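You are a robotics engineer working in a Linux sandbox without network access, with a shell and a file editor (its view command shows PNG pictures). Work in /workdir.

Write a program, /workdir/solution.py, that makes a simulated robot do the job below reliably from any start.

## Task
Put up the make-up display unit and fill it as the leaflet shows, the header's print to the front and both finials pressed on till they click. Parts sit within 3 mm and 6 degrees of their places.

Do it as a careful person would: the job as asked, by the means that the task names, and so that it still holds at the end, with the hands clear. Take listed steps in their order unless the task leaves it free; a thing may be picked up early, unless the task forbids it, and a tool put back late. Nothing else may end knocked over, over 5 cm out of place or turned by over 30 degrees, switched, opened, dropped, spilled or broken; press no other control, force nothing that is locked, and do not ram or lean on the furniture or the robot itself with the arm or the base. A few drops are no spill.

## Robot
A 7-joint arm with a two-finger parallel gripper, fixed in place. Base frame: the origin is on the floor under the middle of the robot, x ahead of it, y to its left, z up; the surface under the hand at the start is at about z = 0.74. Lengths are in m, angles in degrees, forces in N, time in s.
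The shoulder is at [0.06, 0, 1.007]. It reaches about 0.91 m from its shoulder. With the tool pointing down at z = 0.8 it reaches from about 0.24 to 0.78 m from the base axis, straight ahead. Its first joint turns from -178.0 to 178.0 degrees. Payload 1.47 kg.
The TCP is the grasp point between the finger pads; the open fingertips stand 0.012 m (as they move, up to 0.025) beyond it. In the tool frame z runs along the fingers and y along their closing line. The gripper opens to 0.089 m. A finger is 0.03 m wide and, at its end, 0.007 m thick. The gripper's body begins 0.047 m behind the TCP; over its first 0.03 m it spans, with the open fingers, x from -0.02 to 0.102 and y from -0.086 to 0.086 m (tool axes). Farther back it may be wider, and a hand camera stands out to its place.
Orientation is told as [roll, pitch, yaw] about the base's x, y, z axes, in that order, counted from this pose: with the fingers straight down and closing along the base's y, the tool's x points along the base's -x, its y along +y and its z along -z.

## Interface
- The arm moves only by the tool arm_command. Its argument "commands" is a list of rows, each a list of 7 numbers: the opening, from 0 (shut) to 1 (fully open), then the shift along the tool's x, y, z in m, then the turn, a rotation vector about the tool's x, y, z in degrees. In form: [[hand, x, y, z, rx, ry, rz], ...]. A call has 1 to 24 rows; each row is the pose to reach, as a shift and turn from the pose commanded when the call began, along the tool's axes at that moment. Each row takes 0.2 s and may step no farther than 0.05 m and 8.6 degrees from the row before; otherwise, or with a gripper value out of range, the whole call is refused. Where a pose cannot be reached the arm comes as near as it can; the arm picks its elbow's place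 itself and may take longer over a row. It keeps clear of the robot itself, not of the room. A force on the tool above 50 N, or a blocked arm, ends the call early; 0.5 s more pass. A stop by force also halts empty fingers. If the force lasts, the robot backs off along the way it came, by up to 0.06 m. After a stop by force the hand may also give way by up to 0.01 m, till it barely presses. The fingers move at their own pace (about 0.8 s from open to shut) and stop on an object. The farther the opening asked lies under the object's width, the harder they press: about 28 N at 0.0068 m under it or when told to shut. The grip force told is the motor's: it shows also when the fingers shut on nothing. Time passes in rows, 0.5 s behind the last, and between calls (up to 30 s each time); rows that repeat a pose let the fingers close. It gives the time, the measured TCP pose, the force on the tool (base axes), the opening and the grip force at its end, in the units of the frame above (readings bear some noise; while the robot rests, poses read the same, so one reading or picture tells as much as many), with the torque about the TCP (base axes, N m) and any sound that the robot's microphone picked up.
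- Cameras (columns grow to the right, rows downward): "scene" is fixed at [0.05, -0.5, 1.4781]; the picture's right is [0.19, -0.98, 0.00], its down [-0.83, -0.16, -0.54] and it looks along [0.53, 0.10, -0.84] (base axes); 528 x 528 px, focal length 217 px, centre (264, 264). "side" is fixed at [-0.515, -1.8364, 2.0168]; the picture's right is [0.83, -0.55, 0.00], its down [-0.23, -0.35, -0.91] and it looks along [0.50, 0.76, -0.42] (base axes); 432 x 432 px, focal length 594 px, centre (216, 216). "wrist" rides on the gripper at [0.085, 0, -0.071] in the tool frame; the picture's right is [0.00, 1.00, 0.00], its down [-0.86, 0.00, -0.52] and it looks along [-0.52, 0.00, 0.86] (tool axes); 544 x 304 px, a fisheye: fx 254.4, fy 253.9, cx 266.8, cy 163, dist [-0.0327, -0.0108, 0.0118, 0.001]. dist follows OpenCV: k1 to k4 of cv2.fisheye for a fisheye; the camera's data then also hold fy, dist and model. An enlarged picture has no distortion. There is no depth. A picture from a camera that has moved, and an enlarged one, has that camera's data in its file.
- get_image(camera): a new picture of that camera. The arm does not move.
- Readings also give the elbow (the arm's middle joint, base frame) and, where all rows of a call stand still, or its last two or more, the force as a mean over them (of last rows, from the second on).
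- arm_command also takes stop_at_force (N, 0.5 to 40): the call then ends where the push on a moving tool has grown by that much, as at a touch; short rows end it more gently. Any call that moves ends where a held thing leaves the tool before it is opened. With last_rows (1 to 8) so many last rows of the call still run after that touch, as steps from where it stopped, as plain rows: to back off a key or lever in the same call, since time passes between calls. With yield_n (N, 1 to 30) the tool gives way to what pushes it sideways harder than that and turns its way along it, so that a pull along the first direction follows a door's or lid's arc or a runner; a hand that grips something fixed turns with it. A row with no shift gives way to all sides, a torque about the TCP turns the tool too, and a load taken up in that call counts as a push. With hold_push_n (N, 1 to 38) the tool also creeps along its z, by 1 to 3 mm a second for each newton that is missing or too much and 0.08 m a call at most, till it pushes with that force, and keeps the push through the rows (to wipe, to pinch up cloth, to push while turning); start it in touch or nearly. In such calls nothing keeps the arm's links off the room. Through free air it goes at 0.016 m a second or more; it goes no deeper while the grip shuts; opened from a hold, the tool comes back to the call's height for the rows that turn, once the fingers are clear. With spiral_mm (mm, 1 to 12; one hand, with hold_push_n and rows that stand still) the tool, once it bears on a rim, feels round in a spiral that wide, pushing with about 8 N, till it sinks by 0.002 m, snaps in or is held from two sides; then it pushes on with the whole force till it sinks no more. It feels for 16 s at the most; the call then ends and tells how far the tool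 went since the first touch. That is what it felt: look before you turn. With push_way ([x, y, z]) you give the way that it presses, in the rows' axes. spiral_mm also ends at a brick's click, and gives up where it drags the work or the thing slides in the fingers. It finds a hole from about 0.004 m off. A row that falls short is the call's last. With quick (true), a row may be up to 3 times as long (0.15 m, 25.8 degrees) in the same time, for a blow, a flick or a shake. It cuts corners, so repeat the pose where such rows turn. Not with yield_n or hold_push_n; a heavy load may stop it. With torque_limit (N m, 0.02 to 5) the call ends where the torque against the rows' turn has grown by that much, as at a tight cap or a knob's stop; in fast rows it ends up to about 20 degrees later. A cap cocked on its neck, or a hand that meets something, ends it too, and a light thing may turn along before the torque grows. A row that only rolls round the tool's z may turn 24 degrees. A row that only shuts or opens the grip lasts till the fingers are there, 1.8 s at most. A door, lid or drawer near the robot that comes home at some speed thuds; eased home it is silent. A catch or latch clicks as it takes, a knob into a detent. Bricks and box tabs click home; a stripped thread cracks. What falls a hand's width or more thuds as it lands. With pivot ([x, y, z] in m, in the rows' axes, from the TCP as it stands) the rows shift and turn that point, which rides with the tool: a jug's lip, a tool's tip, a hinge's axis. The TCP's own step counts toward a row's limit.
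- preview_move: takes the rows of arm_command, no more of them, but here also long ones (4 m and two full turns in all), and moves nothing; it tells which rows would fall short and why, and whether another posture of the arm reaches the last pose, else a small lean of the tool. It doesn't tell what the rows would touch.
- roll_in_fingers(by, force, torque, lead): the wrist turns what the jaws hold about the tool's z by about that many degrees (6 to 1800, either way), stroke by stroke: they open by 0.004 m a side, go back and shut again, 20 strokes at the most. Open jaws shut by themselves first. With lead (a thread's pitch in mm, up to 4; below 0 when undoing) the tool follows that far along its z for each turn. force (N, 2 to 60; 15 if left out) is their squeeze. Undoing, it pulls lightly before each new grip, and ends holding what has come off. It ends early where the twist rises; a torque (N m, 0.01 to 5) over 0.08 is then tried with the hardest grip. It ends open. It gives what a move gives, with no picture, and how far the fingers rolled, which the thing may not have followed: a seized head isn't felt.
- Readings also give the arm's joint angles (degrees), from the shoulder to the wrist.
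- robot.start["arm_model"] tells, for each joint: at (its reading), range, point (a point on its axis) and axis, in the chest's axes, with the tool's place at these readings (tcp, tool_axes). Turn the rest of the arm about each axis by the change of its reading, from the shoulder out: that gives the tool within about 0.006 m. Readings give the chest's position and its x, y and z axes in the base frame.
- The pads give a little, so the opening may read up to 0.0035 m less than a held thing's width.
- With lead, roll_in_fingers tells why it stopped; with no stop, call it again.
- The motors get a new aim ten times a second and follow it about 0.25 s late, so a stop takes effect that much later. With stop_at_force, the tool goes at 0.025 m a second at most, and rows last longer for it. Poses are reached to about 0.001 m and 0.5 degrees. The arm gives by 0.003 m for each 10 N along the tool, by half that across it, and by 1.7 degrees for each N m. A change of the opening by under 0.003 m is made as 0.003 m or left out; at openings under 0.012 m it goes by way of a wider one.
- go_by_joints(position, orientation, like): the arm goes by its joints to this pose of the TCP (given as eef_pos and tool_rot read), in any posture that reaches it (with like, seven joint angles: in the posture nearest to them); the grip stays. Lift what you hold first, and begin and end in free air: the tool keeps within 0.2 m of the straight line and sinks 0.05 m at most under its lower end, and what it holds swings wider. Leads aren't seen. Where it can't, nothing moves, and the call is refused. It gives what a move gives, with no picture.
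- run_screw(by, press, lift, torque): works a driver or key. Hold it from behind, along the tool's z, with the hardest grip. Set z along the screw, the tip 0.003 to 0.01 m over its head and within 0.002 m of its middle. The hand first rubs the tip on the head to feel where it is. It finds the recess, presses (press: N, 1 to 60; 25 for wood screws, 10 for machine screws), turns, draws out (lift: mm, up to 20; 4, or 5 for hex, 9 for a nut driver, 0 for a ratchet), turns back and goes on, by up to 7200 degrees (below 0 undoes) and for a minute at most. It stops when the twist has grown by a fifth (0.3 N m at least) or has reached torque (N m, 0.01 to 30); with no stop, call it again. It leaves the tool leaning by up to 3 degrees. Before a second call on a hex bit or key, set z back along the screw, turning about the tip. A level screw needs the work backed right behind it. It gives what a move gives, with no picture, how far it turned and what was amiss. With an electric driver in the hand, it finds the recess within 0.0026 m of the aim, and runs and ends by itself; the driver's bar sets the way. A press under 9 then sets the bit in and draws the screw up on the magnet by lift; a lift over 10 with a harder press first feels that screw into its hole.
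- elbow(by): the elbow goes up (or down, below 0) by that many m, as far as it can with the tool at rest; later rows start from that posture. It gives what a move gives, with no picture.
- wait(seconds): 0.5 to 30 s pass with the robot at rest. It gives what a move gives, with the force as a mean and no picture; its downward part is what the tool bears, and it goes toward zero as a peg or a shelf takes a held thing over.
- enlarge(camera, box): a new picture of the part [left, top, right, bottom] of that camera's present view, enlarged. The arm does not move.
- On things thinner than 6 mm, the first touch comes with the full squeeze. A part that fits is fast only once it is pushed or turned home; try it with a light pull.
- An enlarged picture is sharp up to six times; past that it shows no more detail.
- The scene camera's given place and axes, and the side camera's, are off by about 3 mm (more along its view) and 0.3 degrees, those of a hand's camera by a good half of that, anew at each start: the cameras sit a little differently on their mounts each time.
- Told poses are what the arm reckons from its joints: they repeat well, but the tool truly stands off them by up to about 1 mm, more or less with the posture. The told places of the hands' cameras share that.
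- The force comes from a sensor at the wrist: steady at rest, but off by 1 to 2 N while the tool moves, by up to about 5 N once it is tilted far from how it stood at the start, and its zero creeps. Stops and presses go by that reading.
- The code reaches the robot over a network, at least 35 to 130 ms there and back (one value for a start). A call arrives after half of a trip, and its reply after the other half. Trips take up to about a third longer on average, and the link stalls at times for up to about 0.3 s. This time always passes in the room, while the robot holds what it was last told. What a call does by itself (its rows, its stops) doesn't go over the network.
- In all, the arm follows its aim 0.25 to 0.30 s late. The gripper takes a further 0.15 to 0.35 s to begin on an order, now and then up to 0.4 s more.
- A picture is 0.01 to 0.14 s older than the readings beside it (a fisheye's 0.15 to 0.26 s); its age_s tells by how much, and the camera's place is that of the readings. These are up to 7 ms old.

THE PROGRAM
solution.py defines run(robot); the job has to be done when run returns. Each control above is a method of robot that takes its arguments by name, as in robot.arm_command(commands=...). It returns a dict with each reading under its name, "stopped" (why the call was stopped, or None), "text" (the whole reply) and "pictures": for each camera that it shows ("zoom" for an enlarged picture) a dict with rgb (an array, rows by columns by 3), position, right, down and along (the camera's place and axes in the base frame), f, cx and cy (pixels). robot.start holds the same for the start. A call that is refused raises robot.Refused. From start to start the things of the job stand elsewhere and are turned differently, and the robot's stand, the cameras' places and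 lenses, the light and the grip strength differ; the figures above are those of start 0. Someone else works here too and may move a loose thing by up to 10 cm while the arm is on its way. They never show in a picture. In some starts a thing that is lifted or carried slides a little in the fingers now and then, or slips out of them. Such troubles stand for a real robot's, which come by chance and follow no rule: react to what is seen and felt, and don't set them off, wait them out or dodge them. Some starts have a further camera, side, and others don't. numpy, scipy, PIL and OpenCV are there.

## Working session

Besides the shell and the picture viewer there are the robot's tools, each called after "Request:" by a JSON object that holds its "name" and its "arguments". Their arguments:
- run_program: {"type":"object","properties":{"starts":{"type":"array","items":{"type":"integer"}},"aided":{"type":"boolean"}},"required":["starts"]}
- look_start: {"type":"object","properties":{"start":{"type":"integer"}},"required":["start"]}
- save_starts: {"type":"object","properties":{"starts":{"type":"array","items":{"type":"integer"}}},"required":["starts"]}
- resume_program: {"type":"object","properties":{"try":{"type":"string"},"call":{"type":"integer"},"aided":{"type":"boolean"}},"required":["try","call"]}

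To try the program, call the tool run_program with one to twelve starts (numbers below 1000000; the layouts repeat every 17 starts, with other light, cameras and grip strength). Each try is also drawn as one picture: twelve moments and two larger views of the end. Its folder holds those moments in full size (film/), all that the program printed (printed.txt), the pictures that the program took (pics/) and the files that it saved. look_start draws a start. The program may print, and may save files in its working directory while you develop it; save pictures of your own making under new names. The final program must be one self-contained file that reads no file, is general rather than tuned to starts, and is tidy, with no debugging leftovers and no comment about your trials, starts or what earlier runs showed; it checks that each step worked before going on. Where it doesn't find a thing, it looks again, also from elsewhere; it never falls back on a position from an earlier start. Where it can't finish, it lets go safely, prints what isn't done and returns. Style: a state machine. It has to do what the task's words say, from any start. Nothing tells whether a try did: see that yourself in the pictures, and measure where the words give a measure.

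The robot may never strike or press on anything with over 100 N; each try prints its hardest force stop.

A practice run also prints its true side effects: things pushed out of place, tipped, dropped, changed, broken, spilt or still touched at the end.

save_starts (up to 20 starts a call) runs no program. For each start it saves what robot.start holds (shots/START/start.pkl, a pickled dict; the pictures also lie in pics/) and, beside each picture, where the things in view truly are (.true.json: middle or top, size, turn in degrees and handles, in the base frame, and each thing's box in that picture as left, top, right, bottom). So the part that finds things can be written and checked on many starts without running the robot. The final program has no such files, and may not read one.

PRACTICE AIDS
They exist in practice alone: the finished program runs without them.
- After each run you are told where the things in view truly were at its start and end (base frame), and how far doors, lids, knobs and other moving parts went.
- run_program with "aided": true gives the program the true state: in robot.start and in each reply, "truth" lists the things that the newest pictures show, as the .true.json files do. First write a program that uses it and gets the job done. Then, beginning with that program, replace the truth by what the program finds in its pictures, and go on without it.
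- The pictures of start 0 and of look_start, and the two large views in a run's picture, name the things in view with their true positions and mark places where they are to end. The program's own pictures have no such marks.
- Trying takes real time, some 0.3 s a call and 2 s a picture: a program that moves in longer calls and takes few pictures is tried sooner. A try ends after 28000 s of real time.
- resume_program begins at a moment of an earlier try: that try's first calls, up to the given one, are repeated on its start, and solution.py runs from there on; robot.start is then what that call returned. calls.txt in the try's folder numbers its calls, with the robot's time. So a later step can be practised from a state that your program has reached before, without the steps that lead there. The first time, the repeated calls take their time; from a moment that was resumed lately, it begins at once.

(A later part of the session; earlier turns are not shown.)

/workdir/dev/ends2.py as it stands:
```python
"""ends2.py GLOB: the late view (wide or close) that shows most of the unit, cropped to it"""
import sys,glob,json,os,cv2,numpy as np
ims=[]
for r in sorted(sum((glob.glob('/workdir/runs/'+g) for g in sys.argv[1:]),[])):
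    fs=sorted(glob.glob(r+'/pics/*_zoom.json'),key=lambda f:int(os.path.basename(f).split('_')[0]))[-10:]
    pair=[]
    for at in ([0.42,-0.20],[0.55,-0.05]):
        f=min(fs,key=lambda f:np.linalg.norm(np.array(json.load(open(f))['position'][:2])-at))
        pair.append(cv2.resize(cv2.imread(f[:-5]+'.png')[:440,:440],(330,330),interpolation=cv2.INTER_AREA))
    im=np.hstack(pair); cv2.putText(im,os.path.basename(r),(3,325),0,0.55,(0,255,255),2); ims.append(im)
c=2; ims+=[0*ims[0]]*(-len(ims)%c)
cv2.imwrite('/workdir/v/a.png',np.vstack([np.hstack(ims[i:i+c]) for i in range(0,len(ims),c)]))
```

View /workdir/v/a.png

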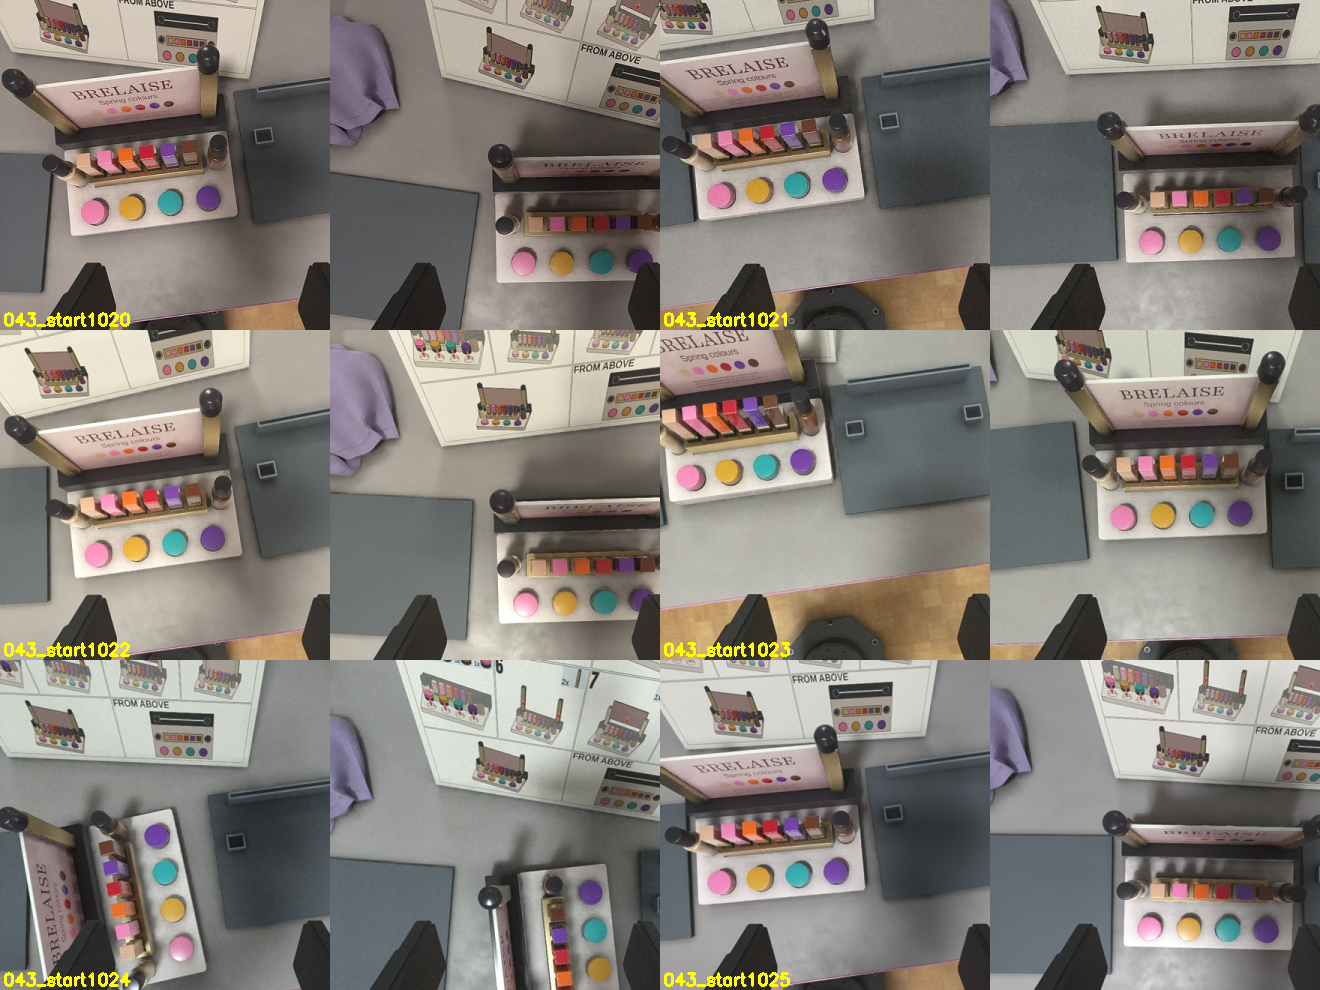

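Request:
{"name": "run_program", "arguments": {"starts": [1026,1027,1028,1029,1030,1031]}}

```text
start 1026: the program ran to its end; ended at 698 s after 501 calls; force stops 0; side effects: none; picture: runs/044_start1026/film.png
truly, at the start (base frame, m): tester unit base middle [0.602, -0.102, 0.763], turned -2.0 degrees; lipstick rail middle [0.492, 0.154, 0.764], turned -8.0 degrees; beige tester lipstick middle [0.57, 0.313, 0.785], turned 162.0 degrees; pink tester lipstick middle [0.693, 0.13, 0.785], turned -121.0 degrees; orange tester lipstick middle [0.71, 0.248, 0.777], turned 149.0 degrees; red tester lipstick middle [0.61, 0.276, 0.785], turned 90.0 degrees; purple tester lipstick middle [0.705, 0.035, 0.749], turned 97.0 degrees; brown tester lipstick middle [0.562, 0.262, 0.785], turned 54.0 degrees; pink shadow pot middle [0.533, -0.457, 0.76], turned -84.0 degrees; gold shadow pot middle [0.5, -0.306, 0.76], turned 95.0 degrees; teal shadow pot middle [0.478, -0.503, 0.758], turned -176.0 degrees; purple shadow pot middle [0.47, -0.436, 0.758], turned 88.0 degrees; light foundation bottle middle [0.64, -0.377, 0.792], turned -117.0 degrees; dark foundation bottle middle [0.574, -0.515, 0.792], turned 77.0 degrees; grooved post middle [0.608, -0.314, 0.818], turned -84.0 degrees; grooved post middle [0.629, -0.513, 0.818], turned -84.0 degrees
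truly, at the end (base frame, m): tester unit base middle [0.602, -0.102, 0.763], turned -2.0 degrees; lipstick rail middle [0.602, -0.106, 0.769], turned -2.0 degrees; beige tester lipstick middle [0.533, -0.104, 0.798], turned 88.0 degrees; pink tester lipstick middle [0.561, -0.105, 0.798], turned -91.0 degrees; orange tester lipstick middle [0.589, -0.106, 0.798], turned -2.0 degrees; red tester lipstick middle [0.617, -0.107, 0.798], turned -2.0 degrees; purple tester lipstick middle [0.645, -0.108, 0.798], turned 88.0 degrees; brown tester lipstick middle [0.673, -0.108, 0.798], turned -2.0 degrees; pink shadow pot middle [0.511, -0.163, 0.766], turned -96.0 degrees; gold shadow pot middle [0.571, -0.165, 0.766], turned 63.0 degrees; teal shadow pot middle [0.63, -0.167, 0.766], turned 117.0 degrees; purple shadow pot middle [0.69, -0.169, 0.766], turned 20.0 degrees; light foundation bottle middle [0.491, -0.103, 0.797], turned -96.0 degrees; dark foundation bottle middle [0.712, -0.109, 0.797], turned 123.0 degrees; grooved post middle [0.499, -0.031, 0.823], turned -2.0 degrees; grooved post middle [0.709, -0.037, 0.823], turned 178.0 degrees
The display unit is up and filled.

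start 1027: the program ran to its end; ended at 886 s after 632 calls; force stops 0; side effects: none; picture: runs/044_start1027/film.png
truly, at the start (base frame, m): tester unit base middle [0.582, 0.03, 0.763], turned -90.0 degrees; lipstick rail middle [0.522, 0.35, 0.764], turned -92.0 degrees; beige tester lipstick middle [0.644, 0.469, 0.777], turned -180.0 degrees; pink tester lipstick middle [0.435, 0.379, 0.749], turned -25.0 degrees; orange tester lipstick middle [0.696, 0.438, 0.785], turned -139.0 degrees; red tester lipstick middle [0.455, 0.292, 0.777], turned -89.0 degrees; purple tester lipstick middle [0.566, 0.217, 0.785], turned -86.0 degrees; brown tester lipstick middle [0.637, 0.376, 0.785], turned 16.0 degrees; pink shadow pot middle [0.479, -0.247, 0.76], turned -176.0 degrees; gold shadow pot middle [0.457, -0.146, 0.758], turned 39.0 degrees; teal shadow pot middle [0.517, -0.362, 0.76], turned -90.0 degrees; purple shadow pot middle [0.608, -0.221, 0.76], turned -110.0 degrees; light foundation bottle middle [0.548, -0.28, 0.792], turned -116.0 degrees; dark foundation bottle middle [0.412, -0.311, 0.754], turned -90.0 degrees; grooved post middle [0.607, -0.16, 0.818], turned -90.0 degrees; grooved post middle [0.607, -0.36, 0.818], turned -90.0 degrees
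truly, at the end (base frame, m): tester unit base middle [0.582, 0.03, 0.763], turned -90.0 degrees; lipstick rail middle [0.579, 0.029, 0.769], turned -90.0 degrees; beige tester lipstick middle [0.579, 0.099, 0.798], turned 180.0 degrees; pink tester lipstick middle [0.579, 0.071, 0.798], turned -1.0 degrees; orange tester lipstick middle [0.579, 0.043, 0.798], turned -180.0 degrees; red tester lipstick middle [0.579, 0.015, 0.798], turned -91.0 degrees; purple tester lipstick middle [0.579, -0.013, 0.798], turned -180.0 degrees; brown tester lipstick middle [0.579, -0.041, 0.798], turned 91.0 degrees; pink shadow pot middle [0.519, 0.12, 0.766], turned -144.0 degrees; gold shadow pot middle [0.518, 0.06, 0.766], turned 175.0 degrees; teal shadow pot middle [0.519, 0.0, 0.766], turned -48.0 degrees; purple shadow pot middle [0.519, -0.06, 0.766], turned -110.0 degrees; light foundation bottle middle [0.579, 0.14, 0.797], turned -11.0 degrees; dark foundation bottle middle [0.577, -0.08, 0.797], turned -149.0 degrees; grooved post middle [0.65, -0.076, 0.823], turned -90.0 degrees; grooved post middle [0.65, 0.135, 0.823], turned -90.0 degrees
carry: the arm didn't get where it should (stopped in row 6: the held thing left the tool; the commanded pose is now the measured one)
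carry: the arm didn't get where it should (stopped in row 4: the held thing left the tool; the commanded pose is now the measured one)
The display unit is up and filled.

start 1028: the program ran to its end; ended at 841 s after 609 calls; force stops 0; side effects: none; picture: runs/044_start1028/film.png
truly, at the start (base frame, m): tester unit base middle [0.632, -0.02, 0.763], turned -90.0 degrees; lipstick rail middle [0.551, 0.308, 0.764], turned -94.0 degrees; beige tester lipstick middle [0.798, 0.328, 0.754], turned -101.0 degrees; pink tester lipstick middle [0.465, 0.426, 0.749], turned 152.0 degrees; orange tester lipstick middle [0.464, 0.296, 0.749], turned -95.0 degrees; red tester lipstick middle [0.665, 0.228, 0.785], turned 58.0 degrees; purple tester lipstick middle [0.732, 0.231, 0.785], turned -174.0 degrees; brown tester lipstick middle [0.618, 0.255, 0.785], turned 133.0 degrees; pink shadow pot middle [0.492, -0.33, 0.752], turned -37.0 degrees; gold shadow pot middle [0.567, -0.208, 0.76], turned -90.0 degrees; teal shadow pot middle [0.526, -0.4, 0.76], turned -12.0 degrees; purple shadow pot middle [0.567, -0.276, 0.76], turned -90.0 degrees; light foundation bottle middle [0.593, -0.352, 0.792], turned -98.0 degrees; dark foundation bottle middle [0.658, -0.306, 0.792], turned 105.0 degrees; grooved post middle [0.657, -0.21, 0.818], turned -90.0 degrees; grooved post middle [0.657, -0.41, 0.818], turned -90.0 degrees
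truly, at the end (base frame, m): tester unit base middle [0.631, -0.02, 0.763], turned -90.0 degrees; lipstick rail middle [0.628, -0.021, 0.769], turned 90.0 degrees; beige tester lipstick middle [0.628, 0.048, 0.798], turned 180.0 degrees; pink tester lipstick middle [0.629, 0.021, 0.798], turned 90.0 degrees; orange tester lipstick middle [0.629, -0.008, 0.798], turned -90.0 degrees; red tester lipstick middle [0.629, -0.036, 0.798], turned 0.0 degrees; purple tester lipstick middle [0.629, -0.063, 0.798], turned -90.0 degrees; brown tester lipstick middle [0.629, -0.091, 0.798], turned 1.0 degrees; pink shadow pot middle [0.568, 0.07, 0.766], turned 3.0 degrees; gold shadow pot middle [0.567, 0.009, 0.766], turned -48.0 degrees; teal shadow pot middle [0.568, -0.05, 0.766], turned 23.0 degrees; purple shadow pot middle [0.568, -0.112, 0.766], turned -66.0 degrees; light foundation bottle middle [0.627, 0.089, 0.797], turned 11.0 degrees; dark foundation bottle middle [0.628, -0.131, 0.797], turned 60.0 degrees; grooved post middle [0.699, 0.085, 0.823], turned -90.0 degrees; grooved post middle [0.7, -0.125, 0.823], turned -90.0 degrees
grasp: the fingers didn't close on the pink pot
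carry: the arm didn't get where it should (stopped in row 6: the held thing left the tool; the commanded pose is now the measured one)
The display unit is up and filled.

start 1029: the program ran to its end; ended at 736 s after 534 calls; force stops 0; side effects: none; picture: runs/044_start1029/film.png
truly, at the start (base frame, m): tester unit base middle [0.532, 0.03, 0.763], turned -90.0 degrees; lipstick rail middle [0.379, 0.296, 0.756], turned 86.0 degrees; beige tester lipstick middle [0.529, 0.378, 0.785], turned -43.0 degrees; pink tester lipstick middle [0.587, 0.322, 0.785], turned 141.0 degrees; orange tester lipstick middle [0.594, 0.507, 0.749], turned -5.0 degrees; red tester lipstick middle [0.583, 0.221, 0.785], turned -148.0 degrees; purple tester lipstick middle [0.576, 0.38, 0.785], turned 112.0 degrees; brown tester lipstick middle [0.661, 0.319, 0.777], turned 102.0 degrees; pink shadow pot middle [0.409, -0.347, 0.757], turned -161.0 degrees; gold shadow pot middle [0.463, -0.167, 0.76], turned -87.0 degrees; teal shadow pot middle [0.589, -0.241, 0.76], turned 147.0 degrees; purple shadow pot middle [0.493, -0.218, 0.76], turned -93.0 degrees; light foundation bottle middle [0.554, -0.311, 0.792], turned 103.0 degrees; dark foundation bottle middle [0.477, -0.312, 0.792], turned -162.0 degrees; grooved post middle [0.553, -0.165, 0.818], turned -87.0 degrees; grooved post middle [0.563, -0.365, 0.818], turned -87.0 degrees
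truly, at the end (base frame, m): tester unit base middle [0.532, 0.03, 0.763], turned -90.0 degrees; lipstick rail middle [0.528, 0.029, 0.769], turned 90.0 degrees; beige tester lipstick middle [0.528, 0.099, 0.798], turned -90.0 degrees; pink tester lipstick middle [0.528, 0.071, 0.798], turned 90.0 degrees; orange tester lipstick middle [0.528, 0.043, 0.798], turned -180.0 degrees; red tester lipstick middle [0.528, 0.015, 0.798], turned -179.0 degrees; purple tester lipstick middle [0.528, -0.013, 0.798], turned 0.0 degrees; brown tester lipstick middle [0.528, -0.041, 0.798], turned -179.0 degrees; pink shadow pot middle [0.468, 0.12, 0.765], turned -166.0 degrees; gold shadow pot middle [0.469, 0.06, 0.766], turned -36.0 degrees; teal shadow pot middle [0.468, -0.001, 0.766], turned 76.0 degrees; purple shadow pot middle [0.469, -0.06, 0.766], turned -92.0 degrees; light foundation bottle middle [0.528, 0.14, 0.797], turned -134.0 degrees; dark foundation bottle middle [0.528, -0.081, 0.797], turned 160.0 degrees; grooved post middle [0.6, 0.135, 0.823], turned -90.0 degrees; grooved post middle [0.6, -0.075, 0.823], turned -90.0 degrees
The display unit is up and filled.

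start 1030: the program ran to its end; ended at 702 s after 514 calls; force stops 0; side effects: none; picture: runs/044_start1030/film.png
truly, at the start (base frame, m): tester unit base middle [0.578, -0.018, 0.763], turned -91.0 degrees; lipstick rail middle [0.476, 0.389, 0.764], turned 70.0 degrees; beige tester lipstick middle [0.477, 0.198, 0.785], turned -158.0 degrees; pink tester lipstick middle [0.647, 0.226, 0.785], turned 10.0 degrees; orange tester lipstick middle [0.562, 0.302, 0.785], turned 144.0 degrees; red tester lipstick middle [0.616, 0.368, 0.785], turned 119.0 degrees; purple tester lipstick middle [0.637, 0.161, 0.785], turned 51.0 degrees; brown tester lipstick middle [0.578, 0.442, 0.777], turned 115.0 degrees; pink shadow pot middle [0.571, -0.371, 0.76], turned 87.0 degrees; gold shadow pot middle [0.533, -0.199, 0.76], turned -12.0 degrees; teal shadow pot middle [0.5, -0.405, 0.76], turned -113.0 degrees; purple shadow pot middle [0.442, -0.329, 0.752], turned 106.0 degrees; light foundation bottle middle [0.664, -0.342, 0.792], turned 60.0 degrees; dark foundation bottle middle [0.607, -0.285, 0.792], turned -12.0 degrees; grooved post middle [0.636, -0.218, 0.818], turned -94.0 degrees; grooved post middle [0.624, -0.418, 0.818], turned -94.0 degrees
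truly, at the end (base frame, m): tester unit base middle [0.578, -0.018, 0.763], turned -91.0 degrees; lipstick rail middle [0.575, -0.018, 0.769], turned -91.0 degrees; beige tester lipstick middle [0.576, 0.052, 0.798], turned 179.0 degrees; pink tester lipstick middle [0.576, 0.024, 0.798], turned -91.0 degrees; orange tester lipstick middle [0.575, -0.005, 0.798], turned -1.0 degrees; red tester lipstick middle [0.575, -0.033, 0.798], turned -91.0 degrees; purple tester lipstick middle [0.574, -0.06, 0.798], turned -91.0 degrees; brown tester lipstick middle [0.573, -0.089, 0.798], turned 89.0 degrees; pink shadow pot middle [0.516, 0.073, 0.766], turned 91.0 degrees; gold shadow pot middle [0.515, 0.013, 0.766], turned 40.0 degrees; teal shadow pot middle [0.514, -0.047, 0.766], turned -70.0 degrees; purple shadow pot middle [0.512, -0.107, 0.766], turned 146.0 degrees; light foundation bottle middle [0.577, 0.092, 0.797], turned 176.0 degrees; dark foundation bottle middle [0.571, -0.128, 0.797], turned -12.0 degrees; grooved post middle [0.648, 0.085, 0.823], turned -91.0 degrees; grooved post middle [0.644, -0.125, 0.823], turned -90.0 degrees
grasp: the fingers didn't close on the purple pot
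The display unit is up and filled.

start 1031: the program ran to its end; ended at 1074 s after 746 calls; force stops 0; side effects: none; picture: runs/044_start1031/film.png
truly, at the start (base frame, m): tester unit base middle [0.489, -0.071, 0.763], turned -88.0 degrees; lipstick rail middle [0.378, 0.278, 0.764], turned -96.0 degrees; beige tester lipstick middle [0.431, 0.185, 0.785], turned 70.0 degrees; pink tester lipstick middle [0.61, 0.369, 0.777], turned 99.0 degrees; orange tester lipstick middle [0.551, 0.226, 0.785], turned 91.0 degrees; red tester lipstick middle [0.469, 0.41, 0.749], turned 74.0 degrees; purple tester lipstick middle [0.653, 0.208, 0.749], turned -74.0 degrees; brown tester lipstick middle [0.596, 0.262, 0.785], turned -62.0 degrees; pink shadow pot middle [0.384, -0.454, 0.76], turned 75.0 degrees; gold shadow pot middle [0.418, -0.242, 0.76], turned -179.0 degrees; teal shadow pot middle [0.336, -0.375, 0.752], turned 53.0 degrees; purple shadow pot middle [0.485, -0.397, 0.76], turned -2.0 degrees; light foundation bottle middle [0.314, -0.293, 0.754], turned -90.0 degrees; dark foundation bottle middle [0.478, -0.318, 0.792], turned -74.0 degrees; grooved post middle [0.507, -0.26, 0.818], turned -90.0 degrees; grooved post middle [0.507, -0.46, 0.818], turned -90.0 degrees
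truly, at the end (base frame, m): tester unit base middle [0.489, -0.071, 0.763], turned -88.0 degrees; lipstick rail middle [0.486, -0.071, 0.769], turned 92.0 degrees; beige tester lipstick middle [0.483, -0.001, 0.798], turned -178.0 degrees; pink tester lipstick middle [0.484, -0.029, 0.798], turned 2.0 degrees; orange tester lipstick middle [0.485, -0.058, 0.798], turned 92.0 degrees; red tester lipstick middle [0.486, -0.085, 0.798], turned 3.0 degrees; purple tester lipstick middle [0.486, -0.113, 0.798], turned 2.0 degrees; brown tester lipstick middle [0.488, -0.142, 0.798], turned -88.0 degrees; pink shadow pot middle [0.422, 0.017, 0.766], turned 130.0 degrees; gold shadow pot middle [0.425, -0.043, 0.766], turned -110.0 degrees; teal shadow pot middle [0.426, -0.104, 0.766], turned -44.0 degrees; purple shadow pot middle [0.429, -0.164, 0.766], turned 104.0 degrees; light foundation bottle middle [0.48, 0.039, 0.797], turned -130.0 degrees; dark foundation bottle middle [0.49, -0.181, 0.797], turned -65.0 degrees; grooved post middle [0.553, 0.036, 0.823], turned -88.0 degrees; grooved post middle [0.561, -0.173, 0.823], turned -88.0 degrees
carry: the arm didn't get where it should (stopped in row 10: the held thing left the tool; the commanded pose is now the measured one)
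carry: the arm didn't get where it should (stopped in row 4: the held thing left the tool; the commanded pose is now the measured one)
carry: the arm didn't get where it should (stopped in row 17: the held thing left the tool; the commanded pose is now the measured one)
The display unit is up and filled.
```

```bash
cd /workdir && python3 dev/ends2.py '044_*'
```

```text
(no output)
```

View /workdir/v/a.png

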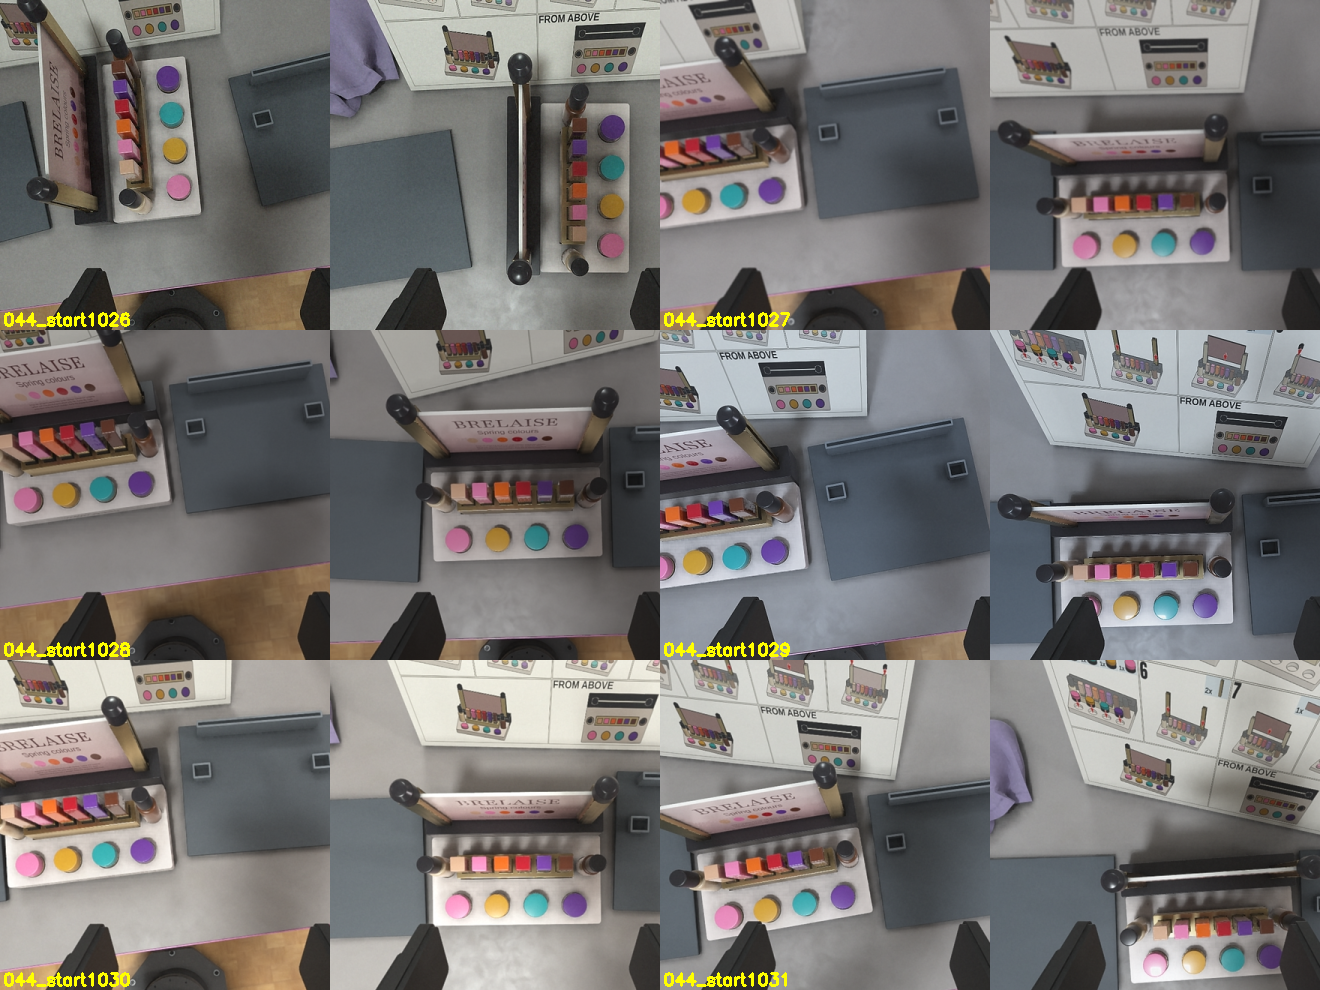

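Request:
{"name": "run_program", "arguments": {"starts": [1032,1033,1034,1035,1036]}}

```text
start 1032: the program ran to its end; ended at 731 s after 483 calls; force stops 0; side effects: none; picture: runs/045_start1032/film.png
truly, at the start (base frame, m): tester unit base middle [0.482, -0.12, 0.763], turned -90.0 degrees; lipstick rail middle [0.359, 0.286, 0.764], turned 125.0 degrees; beige tester lipstick middle [0.391, 0.125, 0.785], turned 139.0 degrees; pink tester lipstick middle [0.549, 0.201, 0.785], turned -117.0 degrees; orange tester lipstick middle [0.551, 0.158, 0.785], turned -82.0 degrees; red tester lipstick middle [0.45, 0.212, 0.785], turned 124.0 degrees; purple tester lipstick middle [0.566, 0.288, 0.785], turned 138.0 degrees; brown tester lipstick middle [0.413, 0.172, 0.785], turned -63.0 degrees; pink shadow pot middle [0.38, -0.432, 0.76], turned -25.0 degrees; gold shadow pot middle [0.425, -0.309, 0.76], turned -93.0 degrees; teal shadow pot middle [0.477, -0.448, 0.76], turned -153.0 degrees; purple shadow pot middle [0.44, -0.518, 0.76], turned -106.0 degrees; light foundation bottle middle [0.315, -0.325, 0.754], turned 87.0 degrees; dark foundation bottle middle [0.527, -0.393, 0.792], turned -33.0 degrees; grooved post middle [0.515, -0.315, 0.818], turned -93.0 degrees; grooved post middle [0.505, -0.515, 0.818], turned -93.0 degrees
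truly, at the end (base frame, m): tester unit base middle [0.482, -0.12, 0.763], turned -90.0 degrees; lipstick rail middle [0.477, -0.12, 0.769], turned -90.0 degrees; beige tester lipstick middle [0.477, -0.05, 0.798], turned 90.0 degrees; pink tester lipstick middle [0.478, -0.078, 0.798], turned 90.0 degrees; orange tester lipstick middle [0.478, -0.106, 0.798], turned -180.0 degrees; red tester lipstick middle [0.478, -0.134, 0.798], turned 0.0 degrees; purple tester lipstick middle [0.477, -0.163, 0.798], turned 0.0 degrees; brown tester lipstick middle [0.477, -0.191, 0.798], turned 180.0 degrees; pink shadow pot middle [0.418, -0.031, 0.766], turned 35.0 degrees; gold shadow pot middle [0.419, -0.09, 0.766], turned -61.0 degrees; teal shadow pot middle [0.418, -0.15, 0.766], turned 147.0 degrees; purple shadow pot middle [0.419, -0.21, 0.766], turned -83.0 degrees; light foundation bottle middle [0.478, -0.01, 0.797], turned 3.0 degrees; dark foundation bottle middle [0.478, -0.231, 0.797], turned -69.0 degrees; grooved post middle [0.55, -0.015, 0.823], turned -90.0 degrees; grooved post middle [0.55, -0.225, 0.823], turned -90.0 degrees
The display unit is up and filled.

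start 1033: the program ran to its end; ended at 979 s after 720 calls; force stops 1, the hardest at 50 N; side effects: none; picture: runs/045_start1033/film.png
truly, at the start (base frame, m): tester unit base middle [0.482, -0.07, 0.763], turned -90.0 degrees; lipstick rail middle [0.529, 0.227, 0.764], turned 1.0 degrees; beige tester lipstick middle [0.58, 0.103, 0.785], turned -39.0 degrees; pink tester lipstick middle [0.376, 0.242, 0.785], turned 10.0 degrees; orange tester lipstick middle [0.422, 0.369, 0.777], turned 100.0 degrees; red tester lipstick middle [0.541, 0.108, 0.785], turned 147.0 degrees; purple tester lipstick middle [0.317, 0.164, 0.749], turned 4.0 degrees; brown tester lipstick middle [0.635, 0.162, 0.749], turned 10.0 degrees; pink shadow pot middle [0.379, -0.404, 0.758], turned 87.0 degrees; gold shadow pot middle [0.602, -0.507, 0.758], turned -153.0 degrees; teal shadow pot middle [0.436, -0.463, 0.76], turned -91.0 degrees; purple shadow pot middle [0.449, -0.379, 0.76], turned 163.0 degrees; light foundation bottle middle [0.554, -0.327, 0.792], turned 5.0 degrees; dark foundation bottle middle [0.353, -0.314, 0.784], turned -163.0 degrees; grooved post middle [0.528, -0.262, 0.818], turned -91.0 degrees; grooved post middle [0.526, -0.462, 0.818], turned -91.0 degrees
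truly, at the end (base frame, m): tester unit base middle [0.482, -0.07, 0.763], turned -90.0 degrees; lipstick rail middle [0.479, -0.071, 0.769], turned -90.0 degrees; beige tester lipstick middle [0.479, -0.001, 0.798], turned 0.0 degrees; pink tester lipstick middle [0.479, -0.029, 0.798], turned -90.0 degrees; orange tester lipstick middle [0.478, -0.057, 0.798], turned 179.0 degrees; red tester lipstick middle [0.479, -0.085, 0.798], turned 90.0 degrees; purple tester lipstick middle [0.479, -0.113, 0.798], turned -180.0 degrees; brown tester lipstick middle [0.479, -0.141, 0.798], turned 90.0 degrees; pink shadow pot middle [0.418, 0.019, 0.766], turned -94.0 degrees; gold shadow pot middle [0.419, -0.041, 0.766], turned -135.0 degrees; teal shadow pot middle [0.418, -0.101, 0.766], turned -36.0 degrees; purple shadow pot middle [0.417, -0.16, 0.766], turned -175.0 degrees; light foundation bottle middle [0.478, 0.039, 0.797], turned 115.0 degrees; dark foundation bottle middle [0.478, -0.18, 0.797], turned 151.0 degrees; grooved post middle [0.55, 0.034, 0.823], turned -90.0 degrees; grooved post middle [0.55, -0.175, 0.823], turned -90.0 degrees
carry: the arm didn't get where it should (stopped in row 8: the held thing left the tool; the commanded pose is now the measured one)
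set_down: the purple lipstick didn't meet the ground where it should
carry: the arm didn't get where it should (stopped in row 4: the held thing left the tool; the commanded pose is now the measured one)
The display unit is up and filled.

start 1034: the program ran to its end; ended at 741 s after 516 calls; force stops 0; side effects: none; picture: runs/045_start1034/film.png
truly, at the start (base frame, m): tester unit base middle [0.532, -0.12, 0.763], turned -90.0 degrees; lipstick rail middle [0.562, 0.312, 0.764], turned -48.0 degrees; beige tester lipstick middle [0.696, 0.057, 0.749], turned 21.0 degrees; pink tester lipstick middle [0.533, 0.163, 0.785], turned 115.0 degrees; orange tester lipstick middle [0.569, 0.117, 0.785], turned 134.0 degrees; red tester lipstick middle [0.658, 0.121, 0.785], turned -128.0 degrees; purple tester lipstick middle [0.476, 0.134, 0.785], turned -50.0 degrees; brown tester lipstick middle [0.661, 0.196, 0.785], turned 34.0 degrees; pink shadow pot middle [0.403, -0.324, 0.757], turned -22.0 degrees; gold shadow pot middle [0.463, -0.529, 0.76], turned 90.0 degrees; teal shadow pot middle [0.391, -0.506, 0.752], turned 109.0 degrees; purple shadow pot middle [0.498, -0.362, 0.76], turned 175.0 degrees; light foundation bottle middle [0.465, -0.435, 0.792], turned 28.0 degrees; dark foundation bottle middle [0.401, -0.381, 0.784], turned -136.0 degrees; grooved post middle [0.557, -0.31, 0.818], turned -90.0 degrees; grooved post middle [0.557, -0.51, 0.818], turned -90.0 degrees
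truly, at the end (base frame, m): tester unit base middle [0.532, -0.12, 0.763], turned -90.0 degrees; lipstick rail middle [0.527, -0.121, 0.769], turned -90.0 degrees; beige tester lipstick middle [0.528, -0.051, 0.798], turned -91.0 degrees; pink tester lipstick middle [0.528, -0.079, 0.798], turned 90.0 degrees; orange tester lipstick middle [0.528, -0.107, 0.798], turned -1.0 degrees; red tester lipstick middle [0.528, -0.135, 0.798], turned 90.0 degrees; purple tester lipstick middle [0.528, -0.163, 0.798], turned 180.0 degrees; brown tester lipstick middle [0.528, -0.191, 0.798], turned 90.0 degrees; pink shadow pot middle [0.469, -0.03, 0.766], turned -36.0 degrees; gold shadow pot middle [0.468, -0.09, 0.766], turned 145.0 degrees; teal shadow pot middle [0.468, -0.151, 0.766], turned 19.0 degrees; purple shadow pot middle [0.468, -0.21, 0.766], turned 20.0 degrees; light foundation bottle middle [0.529, -0.009, 0.797], turned -1.0 degrees; dark foundation bottle middle [0.528, -0.23, 0.797], turned -157.0 degrees; grooved post middle [0.6, -0.015, 0.823], turned -90.0 degrees; grooved post middle [0.6, -0.225, 0.823], turned -90.0 degrees
The display unit is up and filled.

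start 1035: the program ran to its end; ended at 709 s after 491 calls; force stops 0; side effects: none; picture: runs/045_start1035/film.png
truly, at the start (base frame, m): tester unit base middle [0.482, -0.02, 0.763], turned -90.0 degrees; lipstick rail middle [0.355, 0.318, 0.762], turned 66.0 degrees; beige tester lipstick middle [0.466, 0.265, 0.785], turned 155.0 degrees; pink tester lipstick middle [0.594, 0.194, 0.785], turned -82.0 degrees; orange tester lipstick middle [0.586, 0.279, 0.785], turned -166.0 degrees; red tester lipstick middle [0.52, 0.165, 0.785], turned 48.0 degrees; purple tester lipstick middle [0.534, 0.208, 0.785], turned -82.0 degrees; brown tester lipstick middle [0.526, 0.325, 0.785], turned 125.0 degrees; pink shadow pot middle [0.357, -0.373, 0.758], turned -170.0 degrees; gold shadow pot middle [0.437, -0.196, 0.76], turned 158.0 degrees; teal shadow pot middle [0.339, -0.226, 0.752], turned 29.0 degrees; purple shadow pot middle [0.527, -0.293, 0.76], turned 87.0 degrees; light foundation bottle middle [0.442, -0.316, 0.792], turned 38.0 degrees; dark foundation bottle middle [0.319, -0.311, 0.754], turned -91.0 degrees; grooved post middle [0.507, -0.21, 0.818], turned -90.0 degrees; grooved post middle [0.507, -0.41, 0.818], turned -90.0 degrees
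truly, at the end (base frame, m): tester unit base middle [0.482, -0.02, 0.763], turned -90.0 degrees; lipstick rail middle [0.479, -0.021, 0.769], turned -90.0 degrees; beige tester lipstick middle [0.479, 0.049, 0.798], turned 90.0 degrees; pink tester lipstick middle [0.479, 0.021, 0.798], turned 180.0 degrees; orange tester lipstick middle [0.479, -0.007, 0.798], turned 90.0 degrees; red tester lipstick middle [0.479, -0.035, 0.798], turned 0.0 degrees; purple tester lipstick middle [0.479, -0.063, 0.798], turned -180.0 degrees; brown tester lipstick middle [0.479, -0.091, 0.798], turned 0.0 degrees; pink shadow pot middle [0.417, 0.07, 0.766], turned 10.0 degrees; gold shadow pot middle [0.419, 0.01, 0.766], turned -153.0 degrees; teal shadow pot middle [0.419, -0.051, 0.766], turned 69.0 degrees; purple shadow pot middle [0.418, -0.11, 0.766], turned 97.0 degrees; light foundation bottle middle [0.478, 0.09, 0.797], turned 161.0 degrees; dark foundation bottle middle [0.478, -0.129, 0.797], turned -173.0 degrees; grooved post middle [0.55, 0.085, 0.823], turned -90.0 degrees; grooved post middle [0.55, -0.125, 0.823], turned -90.0 degrees
The display unit is up and filled.

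start 1036: the program ran to its end; ended at 894 s after 609 calls; force stops 0; side effects: none; picture: runs/045_start1036/film.png
truly, at the start (base frame, m): tester unit base middle [0.537, -0.12, 0.763], turned -91.0 degrees; lipstick rail middle [0.457, 0.201, 0.764], turned -92.0 degrees; beige tester lipstick middle [0.362, 0.104, 0.749], turned 110.0 degrees; pink tester lipstick middle [0.643, 0.044, 0.785], turned -148.0 degrees; orange tester lipstick middle [0.564, 0.364, 0.749], turned 13.0 degrees; red tester lipstick middle [0.363, 0.188, 0.749], turned 88.0 degrees; purple tester lipstick middle [0.505, 0.219, 0.785], turned 99.0 degrees; brown tester lipstick middle [0.626, 0.207, 0.785], turned 151.0 degrees; pink shadow pot middle [0.54, -0.458, 0.76], turned 61.0 degrees; gold shadow pot middle [0.482, -0.306, 0.76], turned -92.0 degrees; teal shadow pot middle [0.467, -0.477, 0.76], turned -177.0 degrees; purple shadow pot middle [0.419, -0.367, 0.757], turned 163.0 degrees; light foundation bottle middle [0.512, -0.378, 0.792], turned -23.0 degrees; dark foundation bottle middle [0.583, -0.402, 0.792], turned 158.0 degrees; grooved post middle [0.572, -0.31, 0.818], turned -92.0 degrees; grooved post middle [0.566, -0.51, 0.818], turned -92.0 degrees
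truly, at the end (base frame, m): tester unit base middle [0.537, -0.12, 0.763], turned -91.0 degrees; lipstick rail middle [0.534, -0.12, 0.769], turned 89.0 degrees; beige tester lipstick middle [0.535, -0.051, 0.798], turned 90.0 degrees; pink tester lipstick middle [0.535, -0.078, 0.798], turned 179.0 degrees; orange tester lipstick middle [0.534, -0.106, 0.798], turned -91.0 degrees; red tester lipstick middle [0.533, -0.135, 0.798], turned -91.0 degrees; purple tester lipstick middle [0.533, -0.162, 0.798], turned 89.0 degrees; brown tester lipstick middle [0.533, -0.19, 0.798], turned -1.0 degrees; pink shadow pot middle [0.475, -0.029, 0.766], turned 65.0 degrees; gold shadow pot middle [0.474, -0.089, 0.766], turned -45.0 degrees; teal shadow pot middle [0.473, -0.149, 0.766], turned 89.0 degrees; purple shadow pot middle [0.472, -0.209, 0.766], turned 32.0 degrees; light foundation bottle middle [0.535, -0.009, 0.797], turned -70.0 degrees; dark foundation bottle middle [0.531, -0.229, 0.797], turned 125.0 degrees; grooved post middle [0.607, -0.016, 0.823], turned -91.0 degrees; grooved post middle [0.603, -0.226, 0.823], turned -91.0 degrees
The display unit is up and filled.
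```

```bash
cd /workdir && python3 dev/ends2.py '045_*' && python3 - <<'EOF'
import cv2,numpy as np
a=cv2.imread('v/a.png')
for i,s in enumerate((1024,1025)):
    f=cv2.imread(f'runs/043_start{s}/film/'+sorted(__import__('os').listdir(f'runs/043_start{s}/film'))[-1])
    h,w=f.shape[:2]; c=cv2.resize(f[int(.25*h):int(.8*h),int(.42*w):int(.97*w)],(330,330),interpolation=cv2.INTER_CUBIC)
    cv2.putText(c,str(s),(3,325),0,0.55,(0,255,255),2); a[660:990,660+330*i:990+330*i]=c
cv2.imwrite('v/a.png',a)
EOF
cmp solution.py dev/final_b.py && echo "solution.py is the clean file"; cat runs/04[345]_*/printed.txt | grep -v '^truly' | sed 's/row [0-9]*/row N/' | cut -c1-110 | sort | uniq -c; grep -l "left the tool" runs/04[345]_*/printed.txt | wc -l
```

```text
solution.py is the clean file
     17 The display unit is up and filled.
      9 carry: the arm didn't get where it should (stopped in row N: the held thing left the tool; the commanded pose 
      1 grasp: the fingers didn't close on the pink pot
      1 grasp: the fingers didn't close on the purple pot
      1 set_down: the purple lipstick didn't meet the ground where it should
      1 set_down: the purple pot didn't meet the ground where it should
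5
```

View /workdir/v/a.png

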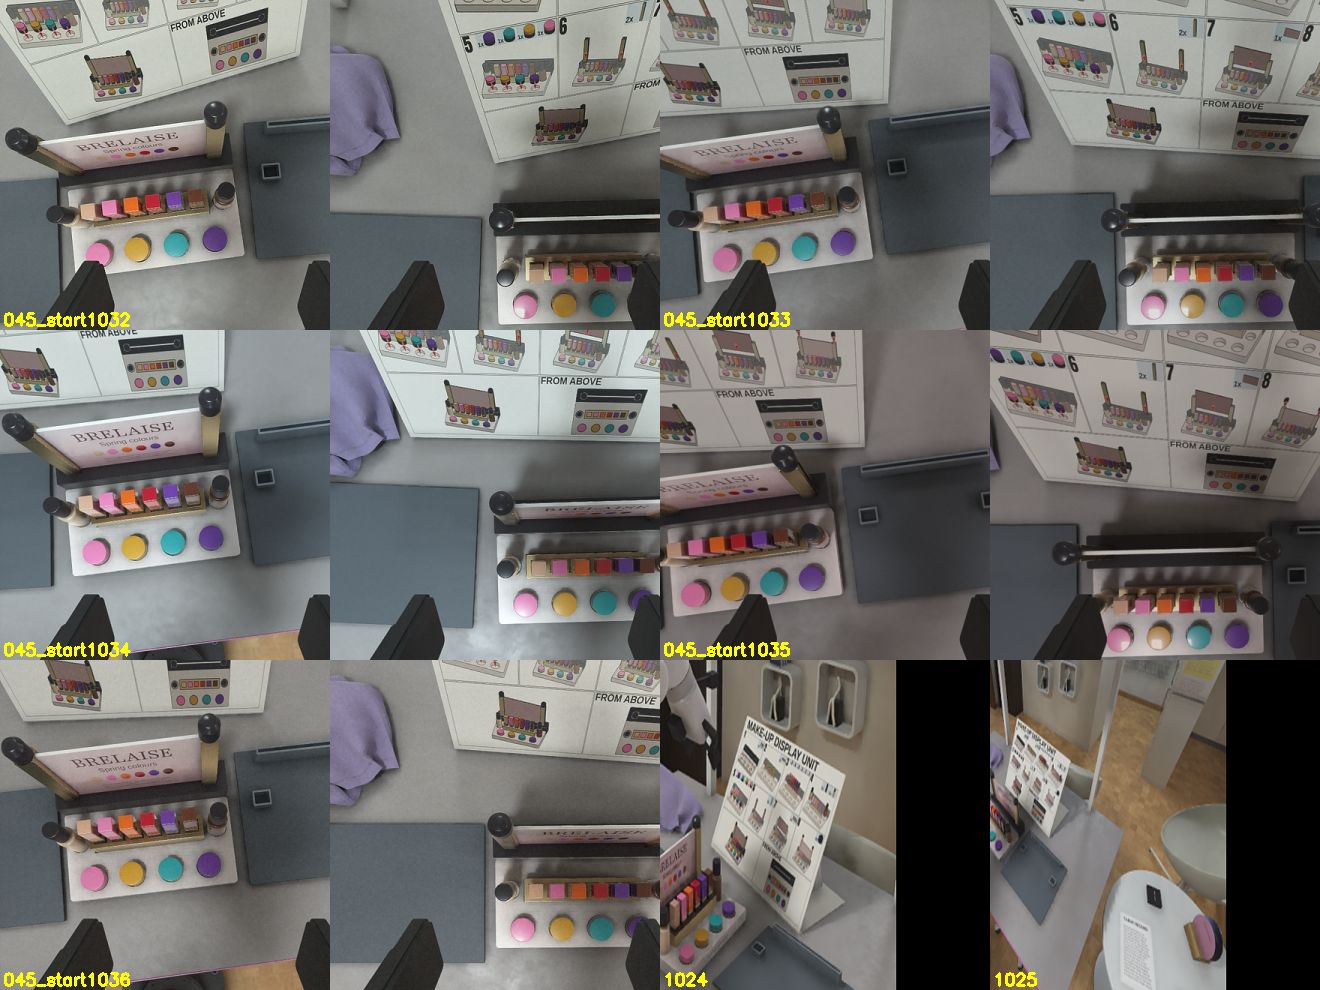

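```bash
cd /workdir && python3 - <<'EOF'
import cv2,numpy as np,glob
ims=[]
for s in (1024,1025):
    f=cv2.imread(f'runs/043_start{s}/film.png'); ims.append(f[600:])
cv2.imwrite('v/a.png',np.vstack(ims))
EOF
awk 'NR>=625 && NR<=692' runs/045_start1033/calls.txt | awk '{printf "%s:%s:%s%s ", $1,$2,substr($4,1,3),$5}'; echo; awk 'NF>4' runs/045_start1033/calls.txt | head
```

```text
625:877.3:enl 626:878.7:arm 627:878.8:enl 628:879.6:arm 629:881.4:arm 630:882.8:arm 631:884.2:arm 632:885.0:arm 633:887.3:arm 634:887.4:get 635:887.5:enl 636:888.3:arm 637:890.5:arm 638:890.6:enl 639:893.2:arm 640:894.2:arm 641:895.8:arm 642:895.9:enl 643:897.0:arm 644:898.4:arm 645:898.5:enl 646:899.9:arm 647:900.9:arm 648:901.9:arm 649:902.9:arm 650:903.9:arm 651:904.8:arm 652:905.8:arm 653:906.8:arm 654:907.8:arm 655:908.8:arm 656:910.0:arm 657:911.2:arm 658:914.7:arm 659:914.7:get 660:915.1:enl 661:916.5:arm 662:916.6:enl 663:917.4:arm 664:919.4:arm 665:920.8:arm 666:922.2:arm 667:923.1:arm 668:926.5:arm 669:926.6:get 670:926.7:enl 671:927.6:arm 672:929.8:arm 673:929.8:enl 674:932.5:arm 675:933.6:arm 676:935.2:arm 677:935.3:enl 678:936.8:arm 679:936.9:enl 680:938.3:arm 681:939.3:arm 682:940.3:arm 683:941.2:arm 684:942.2:arm 685:943.2:arm 686:944.2:arm 687:945.2:arm 688:946.3:arm 689:947.5:arm 690:949.6:arm 691:949.7:get 692:949.8:enl 
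```

View /workdir/v/a.png

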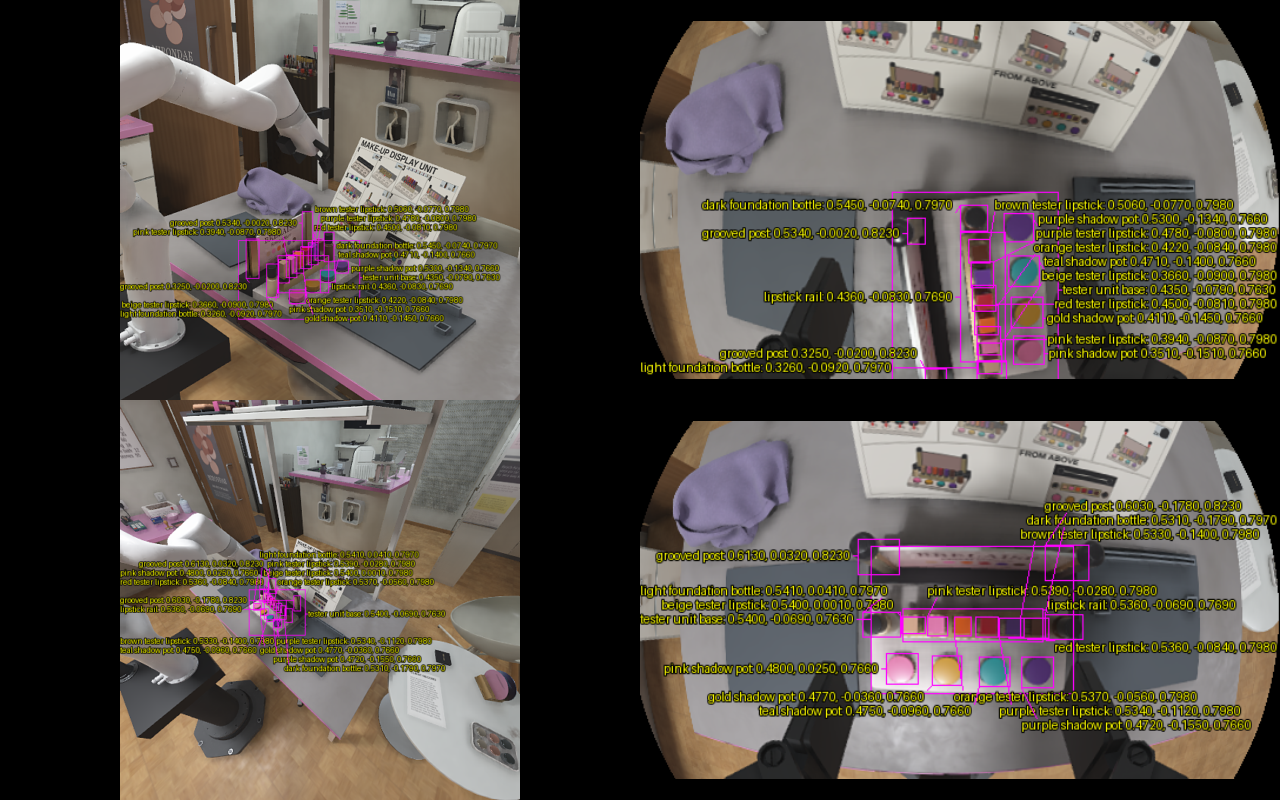

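```bash
cd /workdir && printf 'def run(robot):\n    print([l for l in robot.start["text"].split("\\n") if not l.startswith(("chest","joint","elbow"))])\n' > solution.py
```

```text
(no output)
```

Request:
{"name": "resume_program", "arguments": {"try": "045_start1033", "call": 647}}

```text
start 1033: the program ran to its end; ended at 901 s after 0 calls; force stops 1, the hardest at 50 N; side effects: none; picture: runs/046_start1033/film.png
truly, at the start (base frame, m): tester unit base middle [0.482, -0.07, 0.763], turned -90.0 degrees; lipstick rail middle [0.529, 0.227, 0.764], turned 1.0 degrees; beige tester lipstick middle [0.58, 0.103, 0.785], turned -39.0 degrees; pink tester lipstick middle [0.376, 0.242, 0.785], turned 10.0 degrees; orange tester lipstick middle [0.422, 0.369, 0.777], turned 100.0 degrees; red tester lipstick middle [0.541, 0.108, 0.785], turned 147.0 degrees; purple tester lipstick middle [0.317, 0.164, 0.749], turned 4.0 degrees; brown tester lipstick middle [0.635, 0.162, 0.749], turned 10.0 degrees; pink shadow pot middle [0.379, -0.404, 0.758], turned 87.0 degrees; gold shadow pot middle [0.602, -0.507, 0.758], turned -153.0 degrees; teal shadow pot middle [0.436, -0.463, 0.76], turned -91.0 degrees; purple shadow pot middle [0.449, -0.379, 0.76], turned 163.0 degrees; light foundation bottle middle [0.554, -0.327, 0.792], turned 5.0 degrees; dark foundation bottle middle [0.353, -0.314, 0.784], turned -163.0 degrees; grooved post middle [0.528, -0.262, 0.818], turned -91.0 degrees; grooved post middle [0.526, -0.462, 0.818], turned -91.0 degrees
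truly, at the end (base frame, m): tester unit base middle [0.482, -0.07, 0.763], turned -90.0 degrees; lipstick rail middle [0.479, -0.071, 0.769], turned -90.0 degrees; beige tester lipstick middle [0.479, -0.001, 0.798], turned 0.0 degrees; pink tester lipstick middle [0.479, -0.029, 0.798], turned -90.0 degrees; orange tester lipstick middle [0.478, -0.057, 0.798], turned 179.0 degrees; red tester lipstick middle [0.479, -0.085, 0.798], turned 90.0 degrees; purple tester lipstick middle [0.479, -0.113, 0.798], turned -180.0 degrees; brown tester lipstick middle [0.479, -0.141, 0.798], turned 90.0 degrees; pink shadow pot middle [0.418, 0.019, 0.766], turned -94.0 degrees; gold shadow pot middle [0.419, -0.041, 0.766], turned -135.0 degrees; teal shadow pot middle [0.418, -0.101, 0.766], turned -36.0 degrees; purple shadow pot middle [0.417, -0.16, 0.766], turned -175.0 degrees; light foundation bottle middle [0.478, 0.039, 0.797], turned 115.0 degrees; dark foundation bottle middle [0.478, -0.18, 0.797], turned 151.0 degrees; grooved post middle [0.55, 0.034, 0.823], turned -90.0 degrees; grooved post middle [0.55, -0.175, 0.823], turned -90.0 degrees
['t: 900.9', 'eef_pos: [0.5508, 0.0347, 0.9395]', 'tool_rot: [0.0, 0.4, -179.0]', 'wrist_force: [0.4, -0.2, 0.6]', 'moment: [0.02, 0.09, -0.01]', 'gripper_width: 0.0', 'gripper_force: 22.3', 'stops so far: 1, the hardest at 50 N']
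```

```bash
cd /workdir && cp solution.py dev/noop.py && cp dev/final_b.py solution.py && python3 - <<'EOF'
import cv2,glob
f=cv2.imread(sorted(glob.glob('runs/043_start1024/film/*'))[-1]); h,w=f.shape[:2]; x=(w-h)//2
cv2.imwrite('v/a.png',cv2.resize(f[int(.45*h):int(.85*h),x+int(.22*h):x+int(.62*h)],(560,560),interpolation=cv2.INTER_CUBIC))
EOF
```

```text
(no output)
```

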